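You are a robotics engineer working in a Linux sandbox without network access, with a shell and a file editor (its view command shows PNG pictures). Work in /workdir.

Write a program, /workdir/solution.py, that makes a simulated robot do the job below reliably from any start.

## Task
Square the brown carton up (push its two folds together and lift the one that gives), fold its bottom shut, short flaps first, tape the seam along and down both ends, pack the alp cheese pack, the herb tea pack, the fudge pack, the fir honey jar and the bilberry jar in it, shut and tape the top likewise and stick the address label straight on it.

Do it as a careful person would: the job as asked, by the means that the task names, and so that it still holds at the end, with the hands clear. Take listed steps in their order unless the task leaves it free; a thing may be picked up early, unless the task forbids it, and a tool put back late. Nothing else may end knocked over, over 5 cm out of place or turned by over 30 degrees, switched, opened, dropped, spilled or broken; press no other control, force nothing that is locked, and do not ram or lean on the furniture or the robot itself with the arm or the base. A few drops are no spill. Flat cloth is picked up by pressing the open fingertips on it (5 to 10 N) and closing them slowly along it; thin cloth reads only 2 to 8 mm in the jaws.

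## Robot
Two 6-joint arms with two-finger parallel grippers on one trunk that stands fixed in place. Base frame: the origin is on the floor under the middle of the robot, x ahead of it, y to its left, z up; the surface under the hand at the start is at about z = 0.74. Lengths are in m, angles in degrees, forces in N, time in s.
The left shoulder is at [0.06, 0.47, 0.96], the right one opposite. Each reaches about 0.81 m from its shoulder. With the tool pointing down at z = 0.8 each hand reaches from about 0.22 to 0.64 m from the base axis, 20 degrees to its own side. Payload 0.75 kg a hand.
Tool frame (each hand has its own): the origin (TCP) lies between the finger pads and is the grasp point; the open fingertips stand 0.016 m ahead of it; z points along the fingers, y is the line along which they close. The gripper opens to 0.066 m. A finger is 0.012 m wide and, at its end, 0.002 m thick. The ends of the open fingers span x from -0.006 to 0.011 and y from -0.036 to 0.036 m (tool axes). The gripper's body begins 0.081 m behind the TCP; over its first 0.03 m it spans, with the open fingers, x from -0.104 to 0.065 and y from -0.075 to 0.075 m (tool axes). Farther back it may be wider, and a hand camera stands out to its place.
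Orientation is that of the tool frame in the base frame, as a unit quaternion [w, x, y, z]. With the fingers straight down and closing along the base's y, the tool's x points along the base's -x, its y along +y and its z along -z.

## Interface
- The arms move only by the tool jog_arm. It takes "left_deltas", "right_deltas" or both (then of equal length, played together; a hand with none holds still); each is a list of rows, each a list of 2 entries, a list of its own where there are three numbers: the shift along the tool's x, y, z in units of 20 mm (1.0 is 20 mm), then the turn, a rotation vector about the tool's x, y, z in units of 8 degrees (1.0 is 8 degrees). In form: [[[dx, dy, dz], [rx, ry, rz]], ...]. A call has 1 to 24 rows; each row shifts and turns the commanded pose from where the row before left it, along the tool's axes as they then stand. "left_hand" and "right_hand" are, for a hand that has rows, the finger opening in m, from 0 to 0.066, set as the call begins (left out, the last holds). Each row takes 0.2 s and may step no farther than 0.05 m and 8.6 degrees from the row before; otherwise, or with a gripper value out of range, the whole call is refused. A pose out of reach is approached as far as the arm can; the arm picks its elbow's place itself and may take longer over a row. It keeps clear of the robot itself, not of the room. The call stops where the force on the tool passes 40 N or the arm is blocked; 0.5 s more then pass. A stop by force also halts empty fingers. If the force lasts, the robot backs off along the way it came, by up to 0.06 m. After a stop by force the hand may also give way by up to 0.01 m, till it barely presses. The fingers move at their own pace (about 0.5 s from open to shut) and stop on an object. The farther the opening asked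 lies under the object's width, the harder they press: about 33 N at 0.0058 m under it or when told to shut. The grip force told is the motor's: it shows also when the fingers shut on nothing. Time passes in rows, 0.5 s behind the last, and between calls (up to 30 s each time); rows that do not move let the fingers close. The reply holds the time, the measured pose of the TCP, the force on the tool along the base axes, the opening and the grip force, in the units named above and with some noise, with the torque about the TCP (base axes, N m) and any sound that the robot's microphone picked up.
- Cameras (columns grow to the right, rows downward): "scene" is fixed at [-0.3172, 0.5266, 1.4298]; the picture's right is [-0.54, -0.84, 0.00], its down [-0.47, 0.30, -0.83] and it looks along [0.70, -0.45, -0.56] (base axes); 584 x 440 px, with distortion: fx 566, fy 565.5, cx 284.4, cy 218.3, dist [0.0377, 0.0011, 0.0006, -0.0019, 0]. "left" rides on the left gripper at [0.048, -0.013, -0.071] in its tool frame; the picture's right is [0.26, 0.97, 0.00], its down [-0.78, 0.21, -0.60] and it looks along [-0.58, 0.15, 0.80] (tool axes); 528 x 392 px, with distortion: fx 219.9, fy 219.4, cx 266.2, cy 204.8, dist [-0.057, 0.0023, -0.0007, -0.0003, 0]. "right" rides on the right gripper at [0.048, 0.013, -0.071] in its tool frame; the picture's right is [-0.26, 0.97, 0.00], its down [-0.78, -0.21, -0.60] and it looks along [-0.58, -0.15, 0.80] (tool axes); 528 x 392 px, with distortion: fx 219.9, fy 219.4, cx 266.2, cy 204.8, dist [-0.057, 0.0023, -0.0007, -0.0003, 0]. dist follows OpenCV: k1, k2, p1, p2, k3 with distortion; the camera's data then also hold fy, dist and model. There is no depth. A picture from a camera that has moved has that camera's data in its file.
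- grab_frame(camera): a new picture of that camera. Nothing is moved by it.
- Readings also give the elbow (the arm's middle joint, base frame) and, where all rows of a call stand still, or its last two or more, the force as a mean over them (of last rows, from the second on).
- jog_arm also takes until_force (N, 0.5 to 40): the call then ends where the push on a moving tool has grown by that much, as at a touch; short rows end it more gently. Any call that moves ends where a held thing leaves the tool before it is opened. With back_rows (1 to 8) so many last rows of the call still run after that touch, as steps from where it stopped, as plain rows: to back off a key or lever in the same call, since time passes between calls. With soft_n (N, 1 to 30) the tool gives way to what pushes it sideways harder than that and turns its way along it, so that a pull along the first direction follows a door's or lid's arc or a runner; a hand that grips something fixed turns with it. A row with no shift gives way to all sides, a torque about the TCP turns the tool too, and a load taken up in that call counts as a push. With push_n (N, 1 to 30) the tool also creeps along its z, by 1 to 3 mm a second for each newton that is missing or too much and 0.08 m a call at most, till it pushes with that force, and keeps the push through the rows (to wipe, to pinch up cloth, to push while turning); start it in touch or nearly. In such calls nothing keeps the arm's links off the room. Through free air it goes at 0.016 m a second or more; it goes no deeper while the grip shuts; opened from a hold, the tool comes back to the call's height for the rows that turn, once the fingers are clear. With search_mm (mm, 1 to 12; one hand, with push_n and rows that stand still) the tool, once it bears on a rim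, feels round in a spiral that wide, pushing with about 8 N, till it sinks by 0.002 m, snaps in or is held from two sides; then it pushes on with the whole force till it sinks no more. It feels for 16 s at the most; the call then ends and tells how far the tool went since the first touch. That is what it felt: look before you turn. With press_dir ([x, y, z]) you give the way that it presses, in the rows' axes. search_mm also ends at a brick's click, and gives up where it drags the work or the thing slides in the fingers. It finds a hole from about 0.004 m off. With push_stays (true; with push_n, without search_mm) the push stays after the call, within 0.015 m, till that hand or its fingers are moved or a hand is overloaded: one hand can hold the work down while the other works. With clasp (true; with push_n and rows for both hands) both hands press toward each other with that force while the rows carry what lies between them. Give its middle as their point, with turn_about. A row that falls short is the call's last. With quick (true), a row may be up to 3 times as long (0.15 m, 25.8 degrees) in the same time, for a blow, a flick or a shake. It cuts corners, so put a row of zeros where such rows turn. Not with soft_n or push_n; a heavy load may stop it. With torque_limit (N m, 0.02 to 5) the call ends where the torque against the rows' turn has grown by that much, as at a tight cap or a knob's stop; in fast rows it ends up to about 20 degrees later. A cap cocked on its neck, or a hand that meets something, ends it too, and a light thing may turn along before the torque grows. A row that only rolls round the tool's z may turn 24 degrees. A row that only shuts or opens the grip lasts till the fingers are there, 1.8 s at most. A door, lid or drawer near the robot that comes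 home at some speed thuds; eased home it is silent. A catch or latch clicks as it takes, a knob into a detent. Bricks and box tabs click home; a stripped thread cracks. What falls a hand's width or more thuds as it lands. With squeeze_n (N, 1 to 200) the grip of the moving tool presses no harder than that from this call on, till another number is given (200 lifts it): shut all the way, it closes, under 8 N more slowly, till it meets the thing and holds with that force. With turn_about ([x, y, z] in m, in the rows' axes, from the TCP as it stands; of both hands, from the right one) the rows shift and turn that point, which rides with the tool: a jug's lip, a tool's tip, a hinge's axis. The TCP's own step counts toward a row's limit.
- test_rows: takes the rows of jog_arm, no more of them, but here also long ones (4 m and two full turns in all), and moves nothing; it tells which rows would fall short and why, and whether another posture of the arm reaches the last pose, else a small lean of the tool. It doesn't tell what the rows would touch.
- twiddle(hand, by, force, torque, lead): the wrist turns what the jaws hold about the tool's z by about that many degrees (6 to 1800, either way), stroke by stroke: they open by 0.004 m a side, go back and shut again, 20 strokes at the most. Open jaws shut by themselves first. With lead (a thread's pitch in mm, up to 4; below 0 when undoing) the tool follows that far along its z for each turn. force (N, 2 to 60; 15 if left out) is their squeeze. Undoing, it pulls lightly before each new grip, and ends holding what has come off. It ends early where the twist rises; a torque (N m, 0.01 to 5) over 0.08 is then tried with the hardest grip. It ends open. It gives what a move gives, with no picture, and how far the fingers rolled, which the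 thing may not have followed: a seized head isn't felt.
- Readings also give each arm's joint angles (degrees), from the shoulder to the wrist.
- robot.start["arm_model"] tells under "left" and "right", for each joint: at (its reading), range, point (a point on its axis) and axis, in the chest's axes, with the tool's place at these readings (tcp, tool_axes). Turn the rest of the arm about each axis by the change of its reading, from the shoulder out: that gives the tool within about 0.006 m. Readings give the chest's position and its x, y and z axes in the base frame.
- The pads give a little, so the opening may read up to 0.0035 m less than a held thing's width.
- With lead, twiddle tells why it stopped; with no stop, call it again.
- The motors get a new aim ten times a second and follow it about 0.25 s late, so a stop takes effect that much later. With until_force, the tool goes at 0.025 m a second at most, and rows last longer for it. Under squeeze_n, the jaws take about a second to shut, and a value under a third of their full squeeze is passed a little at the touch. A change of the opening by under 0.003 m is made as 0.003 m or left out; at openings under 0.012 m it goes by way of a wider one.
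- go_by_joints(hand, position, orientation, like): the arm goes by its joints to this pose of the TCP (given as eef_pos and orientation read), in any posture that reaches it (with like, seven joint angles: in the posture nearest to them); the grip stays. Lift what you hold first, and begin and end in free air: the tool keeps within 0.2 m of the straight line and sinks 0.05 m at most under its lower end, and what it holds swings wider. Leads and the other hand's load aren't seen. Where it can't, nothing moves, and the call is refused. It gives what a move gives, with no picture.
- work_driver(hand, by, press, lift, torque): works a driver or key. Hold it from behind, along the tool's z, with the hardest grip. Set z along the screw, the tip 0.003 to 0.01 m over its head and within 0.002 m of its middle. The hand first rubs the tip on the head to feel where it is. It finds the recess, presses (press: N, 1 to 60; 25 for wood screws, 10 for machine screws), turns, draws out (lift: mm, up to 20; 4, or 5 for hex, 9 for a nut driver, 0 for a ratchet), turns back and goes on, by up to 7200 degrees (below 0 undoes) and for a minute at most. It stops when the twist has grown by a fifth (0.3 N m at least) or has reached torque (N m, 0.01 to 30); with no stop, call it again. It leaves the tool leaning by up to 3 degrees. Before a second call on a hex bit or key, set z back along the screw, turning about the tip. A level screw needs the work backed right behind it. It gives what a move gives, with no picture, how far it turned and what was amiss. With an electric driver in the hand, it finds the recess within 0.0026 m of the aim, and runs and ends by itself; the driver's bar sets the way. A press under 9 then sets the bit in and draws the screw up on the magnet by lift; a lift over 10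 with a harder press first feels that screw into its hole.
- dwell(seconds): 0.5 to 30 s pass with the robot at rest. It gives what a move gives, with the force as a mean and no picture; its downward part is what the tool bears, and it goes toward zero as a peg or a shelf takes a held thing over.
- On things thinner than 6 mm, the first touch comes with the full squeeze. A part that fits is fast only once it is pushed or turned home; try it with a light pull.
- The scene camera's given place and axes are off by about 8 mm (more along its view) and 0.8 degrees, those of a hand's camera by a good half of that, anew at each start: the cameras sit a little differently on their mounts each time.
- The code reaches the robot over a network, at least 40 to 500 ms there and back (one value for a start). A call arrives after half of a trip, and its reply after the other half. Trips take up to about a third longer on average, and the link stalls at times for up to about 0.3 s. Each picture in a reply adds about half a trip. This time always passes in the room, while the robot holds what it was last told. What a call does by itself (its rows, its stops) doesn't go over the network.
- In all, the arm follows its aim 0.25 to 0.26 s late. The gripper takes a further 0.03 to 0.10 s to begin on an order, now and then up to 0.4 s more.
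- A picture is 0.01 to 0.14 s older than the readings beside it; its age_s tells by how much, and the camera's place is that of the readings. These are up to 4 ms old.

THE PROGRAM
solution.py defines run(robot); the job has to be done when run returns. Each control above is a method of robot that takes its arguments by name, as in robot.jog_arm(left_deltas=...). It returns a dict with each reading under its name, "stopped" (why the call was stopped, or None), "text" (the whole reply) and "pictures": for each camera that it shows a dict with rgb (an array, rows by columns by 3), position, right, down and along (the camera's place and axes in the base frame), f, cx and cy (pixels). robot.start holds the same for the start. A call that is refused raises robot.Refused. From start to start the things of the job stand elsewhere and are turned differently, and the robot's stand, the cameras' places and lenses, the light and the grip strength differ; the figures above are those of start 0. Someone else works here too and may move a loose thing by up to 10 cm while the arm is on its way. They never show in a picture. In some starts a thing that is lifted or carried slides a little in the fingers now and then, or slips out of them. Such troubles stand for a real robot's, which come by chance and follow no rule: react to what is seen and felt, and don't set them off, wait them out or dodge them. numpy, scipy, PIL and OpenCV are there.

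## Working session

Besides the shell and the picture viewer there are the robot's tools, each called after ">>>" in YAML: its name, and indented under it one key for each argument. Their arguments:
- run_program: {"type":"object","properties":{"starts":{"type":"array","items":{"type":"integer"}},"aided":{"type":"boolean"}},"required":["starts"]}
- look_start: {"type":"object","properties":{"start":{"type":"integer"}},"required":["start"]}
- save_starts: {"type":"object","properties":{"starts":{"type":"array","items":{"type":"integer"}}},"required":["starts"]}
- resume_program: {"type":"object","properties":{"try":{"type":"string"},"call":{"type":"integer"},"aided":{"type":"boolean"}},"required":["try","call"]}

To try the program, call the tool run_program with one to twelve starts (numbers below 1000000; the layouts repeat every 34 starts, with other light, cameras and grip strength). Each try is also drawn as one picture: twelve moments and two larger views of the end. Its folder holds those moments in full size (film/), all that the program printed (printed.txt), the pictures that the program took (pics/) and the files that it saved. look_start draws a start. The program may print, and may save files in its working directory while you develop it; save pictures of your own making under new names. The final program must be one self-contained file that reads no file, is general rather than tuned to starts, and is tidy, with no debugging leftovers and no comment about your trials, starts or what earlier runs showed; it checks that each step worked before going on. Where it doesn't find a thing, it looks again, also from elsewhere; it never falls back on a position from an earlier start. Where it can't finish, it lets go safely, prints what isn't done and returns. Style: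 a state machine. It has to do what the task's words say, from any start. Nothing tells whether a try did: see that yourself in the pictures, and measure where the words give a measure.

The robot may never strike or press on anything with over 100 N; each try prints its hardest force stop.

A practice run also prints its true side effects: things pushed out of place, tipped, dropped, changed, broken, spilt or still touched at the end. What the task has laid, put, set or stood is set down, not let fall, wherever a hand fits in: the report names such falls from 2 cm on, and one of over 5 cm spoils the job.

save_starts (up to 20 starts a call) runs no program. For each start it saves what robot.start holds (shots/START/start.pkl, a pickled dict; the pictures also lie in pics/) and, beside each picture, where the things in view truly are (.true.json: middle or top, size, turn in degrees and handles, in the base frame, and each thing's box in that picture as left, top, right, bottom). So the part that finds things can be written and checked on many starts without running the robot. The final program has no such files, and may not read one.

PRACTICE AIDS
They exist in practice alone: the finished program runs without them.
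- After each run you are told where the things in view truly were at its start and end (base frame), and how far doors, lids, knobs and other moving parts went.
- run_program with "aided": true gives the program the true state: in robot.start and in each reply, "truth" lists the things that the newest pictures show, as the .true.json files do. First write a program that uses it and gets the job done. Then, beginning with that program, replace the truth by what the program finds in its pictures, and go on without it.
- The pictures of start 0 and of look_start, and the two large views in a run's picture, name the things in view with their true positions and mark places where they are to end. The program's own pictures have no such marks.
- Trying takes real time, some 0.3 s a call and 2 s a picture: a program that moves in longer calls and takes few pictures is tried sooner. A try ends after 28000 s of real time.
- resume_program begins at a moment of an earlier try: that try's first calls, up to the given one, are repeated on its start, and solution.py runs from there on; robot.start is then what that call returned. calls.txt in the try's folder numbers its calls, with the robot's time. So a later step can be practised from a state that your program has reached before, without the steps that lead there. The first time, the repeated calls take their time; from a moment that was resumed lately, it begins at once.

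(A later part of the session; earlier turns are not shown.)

```bash
cd /workdir; ls; wc -l src/*.py; cat src/p0_base.py src/p1_arm.py
```

```text
exp
pics
runs
shots
solution.py
src
start0
tmp
tools
    96 src/dev.py
   113 src/p0_base.py
   365 src/p1_arm.py
   320 src/p2_eye.py
   225 src/p3_things.py
   225 src/p4_cell.py
   319 src/p5_setup.py
   196 src/p6_shut.py
    14 src/p9_job.py
   241 src/xlib.py
  2114 total
"""Sets up a carton, packs it, tapes it shut and labels it, with two arms and their cameras.

Lengths are in m, angles in degrees, forces in N. Poses are 4 x 4 matrices in the base frame.
"""
import itertools
from dataclasses import dataclass, field, replace

import cv2
import numpy as np
from scipy.ndimage import map_coordinates
from scipy.spatial.transform import Rotation

X, Y, Z = np.eye(3)
TABLE = 0.74


class Trouble(Exception):
    """A step did not go as it should."""


# ---------------------------------------------------------------- geometry

def vec(*values):
    return np.array(values, float)


def unit(v):
    return v / np.linalg.norm(v, axis=-1, keepdims=True)


def sin(degrees):
    return np.sin(np.radians(degrees))


def cos(degrees):
    return np.cos(np.radians(degrees))


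def wrap(degrees, period=360):
    return (degrees + period / 2) % period - period / 2


def azimuth(v):
    return np.degrees(np.arctan2(v[..., 1], v[..., 0]))


def heading(degrees):
    return vec(cos(degrees), sin(degrees), 0)


def spin(axis, degrees):
    """The rotation about an axis, or one for each of several angles."""
    return Rotation.from_rotvec(np.multiply.outer(np.radians(degrees), unit(axis))).as_matrix()


def rotation(rotation_vector):
    return Rotation.from_rotvec(rotation_vector, degrees=True).as_matrix()


def turn_between(a, b):
    """The rotation vector from pose a to pose b, in the axes of a."""
    relative = np.swapaxes(a[..., :3, :3], -1, -2) @ b[..., :3, :3]
    return Rotation.from_matrix(relative).as_rotvec(degrees=True)


def axes_from(z, y):
    """Axes with the given z, and y as near to the given one as it can be."""
    z = unit(z)
    y = unit(y - z * (y @ z))
    return np.column_stack([np.cross(y, z), y, z])


def pose(position=(0, 0, 0), axes=np.eye(3)):
    matrix = np.zeros(np.shape(axes)[:-2] + (4, 4))
    matrix[..., :3, :3], matrix[..., :3, 3], matrix[..., 3, 3] = axes, position, 1
    return matrix


def shifted(frame, shift):
    return pose(shift) @ frame


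def carry(frame, points):
    """Points given in a frame, in that frame's parent."""
    return np.asarray(points, float) @ frame[:3, :3].T + frame[:3, 3]


def within(frame, points):
    """Points given in a frame's parent, in that frame."""
    return (np.asarray(points, float) - frame[:3, 3]) @ frame[:3, :3]


def between(a, b, shares):
    """The poses at these shares of the straight way from a to b."""
    shares = np.asarray(shares, float)[:, None]
    return pose(a[:3, 3] + shares * (b[:3, 3] - a[:3, 3]), a[:3, :3] @ rotation(shares * turn_between(a, b)))


@dataclass
class Block:
    """A cuboid that the arms have to keep clear of."""
    frame: np.ndarray
    half: np.ndarray

    @classmethod
    def spanning(cls, low, high, frame=np.eye(4)):
        low, high = vec(*low), vec(*high)
        return cls(frame @ pose((low + high) / 2), (high - low) / 2)

    def distance(self, points):
        beyond = np.abs(within(self.frame, points)) - self.half
        return np.linalg.norm(np.maximum(beyond, 0), axis=-1) + np.minimum(beyond.max(-1), 0)


# ---------------------------------------------------------------- the arms

UPPER_ARM, FOREARM, HAND, ELBOW_BEND = 0.30594, 0.3, 0.2, 11.31
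WRIST_REACH = 0.601
# The wrist stays bent to one side, because rows can't pass through its straight position.
JOINT_LOW = vec(-168, -98, 8, -168, 10, -168)
JOINT_HIGH = vec(168, 66, 172, 168, 121, 168)
JOINT_LEVER = np.radians(vec(0.5, 0.5, 0.4, 0.2, 0.2, 0.12))
JOINT_FRICTION = vec(0.1, 0.95, 0.48, 0.15, 0.15, 0.1)
JOINT_STIFFNESS = vec(160, 170, 150, 70, 45, 6)
FINGERTIP = 0.016
OPEN = 0.066
DOWN = axes_from(-Z, Y)
FINGER_RINGS = vec(0.001, 0.011, 0.023, 0.038, 0.055, 0.075)
TIP_BALLS = 12
HAND_BALLS = np.array([(0, y, -0.092, 0.02) for y in (-0.058, -0.03, 0, 0.03, 0.058)]
                      + [(0.05, y, -0.086, 0.017) for y in (-0.012, 0.012)]
                      + [(-0.082, 0, -0.12, 0.03), (-0.04, 0, -0.125, 0.026)]
                      + [(0, 0, z, 0.036) for z in (-0.128, -0.165, -0.2)])
NO_LOAD = np.zeros((0, 4))
ROBOT_BLOCKS = [Block.spanning((-0.3, -0.64, 0.6), (0.18, 0.64, 0.83)),
                Block.spanning((-0.26, -0.06, 0.8), (-0.14, 0.06, 1.8))]


def at_tip(point, axes):
    """The tool pose with the fingertips at a point."""
    return pose(point - FINGERTIP * axes[:, 2], axes)


def leaning(degrees, toward):
    """Tool axes, pointing down but for a lean toward an azimuth, the jaws closing in the plane of the lean."""
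    return spin(Z, toward + 90) @ spin(X, degrees) @ DOWN


def rolled(frame):
    """The same grip with the two fingers swapped."""
    return frame @ pose(axes=spin(Z, 180))


class Arm:
    """One arm: its kinematics, its shape and what it was last told."""

    def __init__(self, name):
        self.name = name
        self.mirror = -1 if name == "left" else 1
        self.shoulder = vec(0.06, -0.47 * self.mirror, 0.96)
        self.offsets = np.zeros(6)      # true joint angles less their readings
        self.read = np.zeros(6)         # the joint angles that the motors report
        self.aim = np.zeros(6)          # the true joint angles wanted
        self.sent = np.zeros(6)         # the command that is to bring them about
        self.drift = np.zeros(6)        # the way that each joint last moved
        self.push = np.zeros(3)         # the force that the hand is to exert
        self.push_point = FINGERTIP * Z
        self.gap = OPEN
        self.load = NO_LOAD             # balls round what it holds, in the tool frame

    def chain(self, q):
        """The elbow, the wrist, and the axes of the base, the forearm and the tool."""
        base = spin(Z, self.mirror * q[..., 0])
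        elbow = self.shoulder + UPPER_ARM * (base @ spin(Y, q[..., 1] + ELBOW_BEND))[..., 2]
        fore = base @ spin(Y, q[..., 1] + q[..., 2])
        tool = fore @ spin(Z, self.mirror * q[..., 3]) @ spin(Y, q[..., 4]) @ spin(Z, self.mirror * q[..., 5])
        return elbow, elbow + FOREARM * fore[..., 2], base, fore, tool

    def tool(self, q):
        _, wrist, _, _, axes = self.chain(q)
        return pose(wrist + HAND * axes[..., 2], axes)

    def joints(self, frames):
        """Joint angles for tool poses, and how far inside its range the arm stays (degrees or mm)."""
        frames = np.asarray(frames)
        span = frames[..., :3, 3] - HAND * frames[..., :3, 2] - self.shoulder
        reach = np.linalg.norm(span, axis=-1)
        fold = np.degrees(np.arccos(np.clip(
            (reach ** 2 - UPPER_ARM ** 2 - FOREARM ** 2) / (2 * UPPER_ARM * FOREARM), -1, 1)))
        upper = np.degrees(np.arccos(span[..., 2] / reach)
                           - np.arctan2(FOREARM * sin(fold), UPPER_ARM + FOREARM * cos(fold)))
        m = np.swapaxes(spin(Z, azimuth(span)) @ spin(Y, upper + fold), -1, -2) @ frames[..., :3, :3]
        q = np.stack([self.mirror * azimuth(span), upper - ELBOW_BEND, fold + ELBOW_BEND,
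                      self.mirror * azimuth(m[..., :, 2]), np.degrees(np.arccos(np.clip(m[..., 2, 2], -1, 1))),
                      self.mirror * np.degrees(np.arctan2(m[..., 2, 1], -m[..., 2, 0]))], -1)
        return q, np.minimum(np.minimum(q - JOINT_LOW, JOINT_HIGH - q).min(-1), 1000 * (WRIST_REACH - reach))

    def give(self, q, force):
        """How far the joints yield when the hand exerts a force."""
        elbow, wrist, base, fore, tool = self.chain(q)
        point = wrist + tool @ (HAND * Z + self.push_point)
        axes = [self.mirror * Z, base[:, 1], base[:, 1], self.mirror * fore[:, 2],
                (fore @ spin(Z, self.mirror * q[3]))[:, 1], self.mirror * tool[:, 2]]
        pivots = np.array([self.shoulder, self.shoulder, elbow, wrist, wrist, wrist])
        return np.degrees(np.cross(axes, point - pivots) @ force / JOINT_STIFFNESS)

    def hand_balls(self, gap, load):
        """Balls (x, y, z, radius) that fill the hand and its load, in the tool frame, fingertips first."""
        radius = np.minimum(0.001 + 0.195 * FINGER_RINGS, 0.012)
        width = np.minimum(0.006 + 0.39 * FINGER_RINGS, 0.03) - radius
        fingers = [(a * w, b * (gap / 2 + r), FINGERTIP - d, r)
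                   for d, r, w in zip(FINGER_RINGS, radius, width) for a in (-1, 1) for b in (-1, 1)]
        return np.vstack([fingers, HAND_BALLS, load])

    def balls(self, q, gap=None, load=None):
        """Centres and radii of balls that fill the arm, for each row of joint angles. The upper arm's come last."""
        hand = self.hand_balls(self.gap if gap is None else gap, self.load if load is None else load)
        elbow, wrist, _, _, tool = self.chain(np.atleast_2d(q))
        centres = [wrist[:, None] + (hand[:, :3] + HAND * Z) @ np.swapaxes(tool, 1, 2),
                   wrist[:, None] + vec(0.15, 0.3, 0.45, 0.6, 0.8)[:, None] * (elbow - wrist)[:, None],
                   elbow[:, None] + vec(0, 0.25, 0.5, 0.75, 1)[:, None] * (self.shoulder - elbow)[:, None],
                   np.broadcast_to(self.shoulder - 0.08 * Z, (len(tool), 1, 3))]
        return np.concatenate(centres, 1), np.r_[hand[:, 3], [0.038] * 5, 0.055, 0.045, 0.045, 0.045, 0.07, 0.09]

    def apart(self, q, other, gap=None):
        """The room left to the balls of the other arm, for each row of joint angles."""
        centres, radii = self.balls(q, gap)
        distances = np.linalg.norm(centres[:, :, None] - other[0][:, None], axis=-1)
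        return (distances - radii[:, None] - other[1]).min((1, 2)) - 0.008

    def clearance(self, q, blocks, other=None, gap=None, touching=False):
        """The least room round the arm for each row of joint angles.

        other holds the balls of the other arm. With touching, the fingertips and the load don't count.
        """
        centres, radii = self.balls(q, gap)
        moving = np.arange(len(radii) - 6)
        if touching:
            moving = np.r_[TIP_BALLS:len(moving) - 5 - len(self.load), moving[-5:]]
        points, sizes = centres[:, moving], radii[moving]
        room = [(block.distance(points) - sizes).min(1) for block in blocks + ROBOT_BLOCKS]
        room.append((points[..., 2] - TABLE - sizes).min(1))
        own = np.linalg.norm(points[:, :-5, None] - centres[:, None, -5:], axis=-1)
        room.append((own - sizes[:-5, None] - radii[-5:]).min((1, 2)))
        if other is not None:
            room.append(self.apart(q, other, gap))
        return np.min(room, 0)

    @property
    def where(self):
        """The tool's pose as measured."""
        return self.tool(self.read + self.offsets)

    @property
    def target(self):
        return self.tool(self.aim)

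    @property
    def tip(self):
        return carry(self.where, FINGERTIP * Z)


def joint_line(points, spacing):
    """Evenly spaced joint angles along a chain of joint angles, both ends included."""
    points = np.array(points)
    along = np.r_[0, np.cumsum(np.linalg.norm(np.diff(points, axis=0) * JOINT_LEVER, axis=1) + 1e-9)]
    marks = np.linspace(0, along[-1], int(along[-1] / spacing) + 2)
    return np.column_stack([np.interp(marks, along, joint) for joint in points.T])


def find_route(arm, goal, blocks, other, gap, max_tilt=120):
    """A chain of joint angles from the arm's aim to a goal that keeps clear of everything, or None."""
    ends = np.array([arm.aim, goal])
    end_room = arm.clearance(ends, blocks, other, gap) - 0.003
    rng = np.random.default_rng(0)

    def clear(a, b):
        line = joint_line([a, b], 0.015)
        from_ends = np.linalg.norm((line[:, None] - ends) * JOINT_LEVER, axis=-1)
        wanted = np.minimum((end_room + 0.12 * from_ends).min(1), 0.022)
        return (np.all(-arm.tool(line)[:, 2, 2] > cos(max_tilt))
                and np.all(arm.clearance(line, blocks, other, gap) > wanted))

    def length(chain):
        return np.linalg.norm(np.diff(chain, axis=0) * JOINT_LEVER, axis=1).sum()

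    def shortened(chain):
        for _ in range(60):
            marks = joint_line(chain, 0.03)
            i, j = np.sort(rng.choice(len(marks), 2, replace=False))
            along = np.array([length(chain[:k + 1]) for k in range(len(chain))]) / length(chain) * (len(marks) - 1)
            shorter = np.vstack([chain[along < i], marks[[i, j]], chain[along > j + 1e-6]])
            if length(shorter) < length(chain) - 0.01 and clear(marks[i], marks[j]):
                chain = shorter
        return chain

    if clear(*ends):
        return ends
    trees = [[ends[:1]], [ends[1:]]]
    for k in range(1200):
        grown, opposite = trees[k % 2], trees[1 - k % 2]
        if k < 12:
            sample = arm.joints(shifted(arm.tool(ends[k % 2]), 0.04 * (1 + k // 2) * Z))[0]
        else:
            sample = ends[0] + rng.uniform(-0.2, 1.2, 6) * (ends[1] - ends[0]) + rng.normal(0, 30, 6)
        sample = np.clip(sample, JOINT_LOW + 3, JOINT_HIGH - 3)
        branch = min(grown, key=lambda chain: length([chain[-1], sample]))
        node = branch[-1] + (sample - branch[-1]) * min(1, rng.uniform(0.04, 0.3) / length([branch[-1], sample]))
        if not clear(branch[-1], node):
            continue
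        grown.append(np.vstack([branch, node]))
        for meeting in sorted(opposite, key=lambda chain: length([chain[-1], node]))[:2]:
            if clear(node, meeting[-1]):
                chain = np.vstack([grown[-1], meeting[::-1]])
                return shortened(chain[::-1] if k % 2 else chain)
    return None


class Body:
    """Moves the two arms and keeps their readings."""

    def __init__(self, robot):
        self.robot = robot
        self.left, self.right = self.arms = Arm("left"), Arm("right")
        self.sounds = []
        self.note(robot.start)
        for arm in self.arms:
            self.adopt(arm)

    def other(self, arm):
        return self.right if arm is self.left else self.left

    def note(self, reply):
        self.reply = reply
        if reply.get("heard"):
            self.sounds.append(str(reply["heard"]))
        for arm in self.arms:
            w, x, y, z = reply[arm.name + "_orientation"]
            frame = pose(reply[arm.name + "_eef_pos"], Rotation.from_quat([x, y, z, w]).as_matrix())
            arm.read = arm.joints(frame)[0]

    @staticmethod
    def adopt(arm):
        """Takes the measured pose as the commanded one, as the robot does after a stop."""
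        arm.sent, arm.aim = arm.read.copy(), arm.read + arm.offsets
        arm.drift, arm.push = np.zeros(6), np.zeros(3)

    def opening(self, arm):
        return self.reply[arm.name + "_finger_gap"]

    def force(self, arm):
        return vec(*self.reply[arm.name + "_contact_force"])

    def play(self, tracks, rest=1, push=None, gaps=None, **options):
        """Follows rows of joint angles, leading the soft joints by their friction and by the push wanted."""
        count = len(next(iter(tracks.values())))
        states = {}
        for arm, track in tracks.items():
            force = vec(*(push or {}).get(arm, arm.push))
            aim, drift, rows = arm.aim, arm.drift, [np.r_[arm.sent, arm.aim, arm.drift, arm.push]]
            for k, q in enumerate(track, 1):
                now = arm.push + (force - arm.push) * k / count
                drift, aim = np.clip(drift + (q - aim) / 0.15, -1, 1), q
                rows.append(np.r_[q - arm.offsets + JOINT_FRICTION * drift + arm.give(q, now), q, drift, now])
            states[arm] = np.array(rows)
        parts = np.ones(count)
        for arm, rows in states.items():
            frames = arm.tool(rows[:, :6])
            parts = np.maximum.reduce([parts, np.linalg.norm(np.diff(frames[:, :3, 3], axis=0), axis=1) / 0.042,
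                                       np.linalg.norm(turn_between(frames[:-1], frames[1:]), axis=1) / 7.8])
        marks = np.r_[0, np.concatenate([k + np.arange(1, n + 1) / n for k, n in enumerate(np.ceil(parts))]),
                      [count] * rest]
        for arm, rows in states.items():
            states[arm] = np.column_stack([np.interp(marks, np.arange(count + 1), column) for column in rows.T])
        for arm, gap in (gaps or {}).items():
            options[arm.name + "_hand"] = arm.gap = float(gap)
        for first in range(0, len(marks) - 1, 24):
            self.send({arm: rows[first:first + 25] for arm, rows in states.items()}, options)

    def send(self, states, options):
        deltas = {}
        for arm, rows in states.items():
            frames = arm.tool(rows[:, :6])
            shifts = np.einsum("nij,ni->nj", frames[:-1, :3, :3], np.diff(frames[:, :3, 3], axis=0))
            turns = turn_between(frames[:-1], frames[1:])
            deltas[arm.name + "_deltas"] = np.stack([shifts / 0.02, turns / 8], 1).tolist()
            arm.sent, arm.aim, arm.drift, arm.push = np.split(rows[-1], [6, 12, 18])
        self.note(self.robot.jog_arm(**deltas, **options))
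        short = any("out of reach" in key for key in self.reply)
        if short or self.reply["stopped"]:
            for arm in states:
                self.adopt(arm)
            raise Trouble("a pose was out of reach" if short else f"the arm stopped: {self.reply['stopped']}")

    def move(self, ways, step=0.025, turn=6.0, rows=1, **options):
        """Goes in straight lines through one or more tool poses for each arm, the arms in step."""
        ways = {arm: np.concatenate([[arm.target], np.reshape(way, (-1, 4, 4))]) for arm, way in ways.items()}
        counts = rows
        for way in ways.values():
            counts = np.maximum(counts, np.maximum(np.linalg.norm(np.diff(way[:, :3, 3], axis=0), axis=1) / step,
                                                   np.linalg.norm(turn_between(way[:-1], way[1:]), axis=1) / turn))
        counts = np.ceil(counts - 1e-6)
        tracks = {}
        for arm, way in ways.items():
            frames = np.concatenate([between(a, b, np.arange(1, n + 1) / n) for a, b, n in zip(way, way[1:], counts)])
            tracks[arm], margins = arm.joints(frames)
            jumps = np.abs(np.diff(np.vstack([arm.aim, tracks[arm]]), axis=0))
            if margins.min() < min(-3, arm.joints(way[0])[1] - 1) or jumps.max() > 60:
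                raise Trouble(f"the {arm.name} arm can't follow its way")
        self.play(tracks, **options)

    def stay(self, *arms, **options):
        self.move({arm: arm.target for arm in arms}, **options)

    def grip(self, arm, gap, **options):
        self.stay(arm, gaps={arm: gap}, rest=4, **options)

    def feel(self, directions, limit, stride=0.004):
        """Moves hands on till each meets something, and leaves them just touching. Tells how far each went."""
        def resistance(arm):
            return (1500 * (arm.target - arm.where)[:3, 3] - self.force(arm)) @ directions[arm]

        starts = {arm: arm.target for arm in directions}
        idle = {arm: np.clip(resistance(arm), 0, 7) for arm in directions}
        for _ in range(int(limit / stride) + 3):
            free = [arm for arm in directions if resistance(arm) < idle[arm] + 12]
            if not free:
                break
            self.move({arm: shifted(arm.target, stride * directions[arm]) for arm in free})
        else:
            raise Trouble("a hand did not meet what it felt for")
        gone = {arm: ((arm.where - starts[arm])[:3, 3] @ way) * way for arm, way in directions.items()}
        self.move({arm: shifted(starts[arm], gone[arm]) for arm in directions}, rest=0)
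        return gone

    def settle(self, *arms):
        """In free air, learns how far each arm sags under its command, to make up for it from now on."""
        for arm in arms:
            arm.sent = arm.sent + 0.7 * np.clip(arm.read + arm.offsets - arm.aim, -3, 3)

    def trim(self, *arms, tolerance=0.0015):
        """In free air, moves the hands on till they are measured where they were told to go."""
        for _ in range(2):
            goals = {arm: arm.target for arm in arms if np.linalg.norm(
                carry(arm.where, arm.push_point) - carry(arm.target, arm.push_point)) > tolerance}
            for arm in goals:
                error = np.clip(arm.read + arm.offsets - arm.aim, -4, 4)
                arm.aim, arm.sent = arm.aim + error, arm.sent + error
            if goals:
                self.move(goals, rest=1)

    def travel(self, goals, blocks, gaps=None, max_tilt=120):
        """Takes the arms to tool poses (or joint angles) by routes that keep clear of the blocks and each other."""
        goals = {arm: goal if goal.ndim == 1 else arm.joints(goal)[0] for arm, goal in goals.items()}
        gaps = gaps or {}
        if any(arm.joints(arm.tool(q))[1] < -3 or q[2] < 16 for arm, q in goals.items()):
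            raise Trouble("a goal is out of reach")
        for order in itertools.permutations(goals):
            routes, standing = {}, {arm: arm.aim for arm in self.arms}
            for arm in order:
                other = self.other(arm)
                route = find_route(arm, goals[arm], blocks, other.balls(standing[other]), gaps.get(arm), max_tilt)
                if route is None:
                    break
                routes[arm], standing[arm] = route, goals[arm]
            else:
                break
        else:
            raise Trouble("no clear route")
        lines = {arm: joint_line(route, 0.035) for arm, route in routes.items()}
        count = max(map(len, lines.values()))
        even = {arm: line[np.minimum(np.arange(count), len(line) - 1)] for arm, line in lines.items()}
        together = len(even) == 1 or self.left.apart(even[self.left], self.right.balls(even[self.right])).min() > 0.025
        for batch in [even] if together else [{arm: line} for arm, line in lines.items()]:
            self.play({arm: line[1:] for arm, line in batch.items()}, rest=2,
                      push={arm: np.zeros(3) for arm in batch}, gaps={arm: gaps[arm] for arm in batch if arm in gaps})
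            self.settle(*batch)
```

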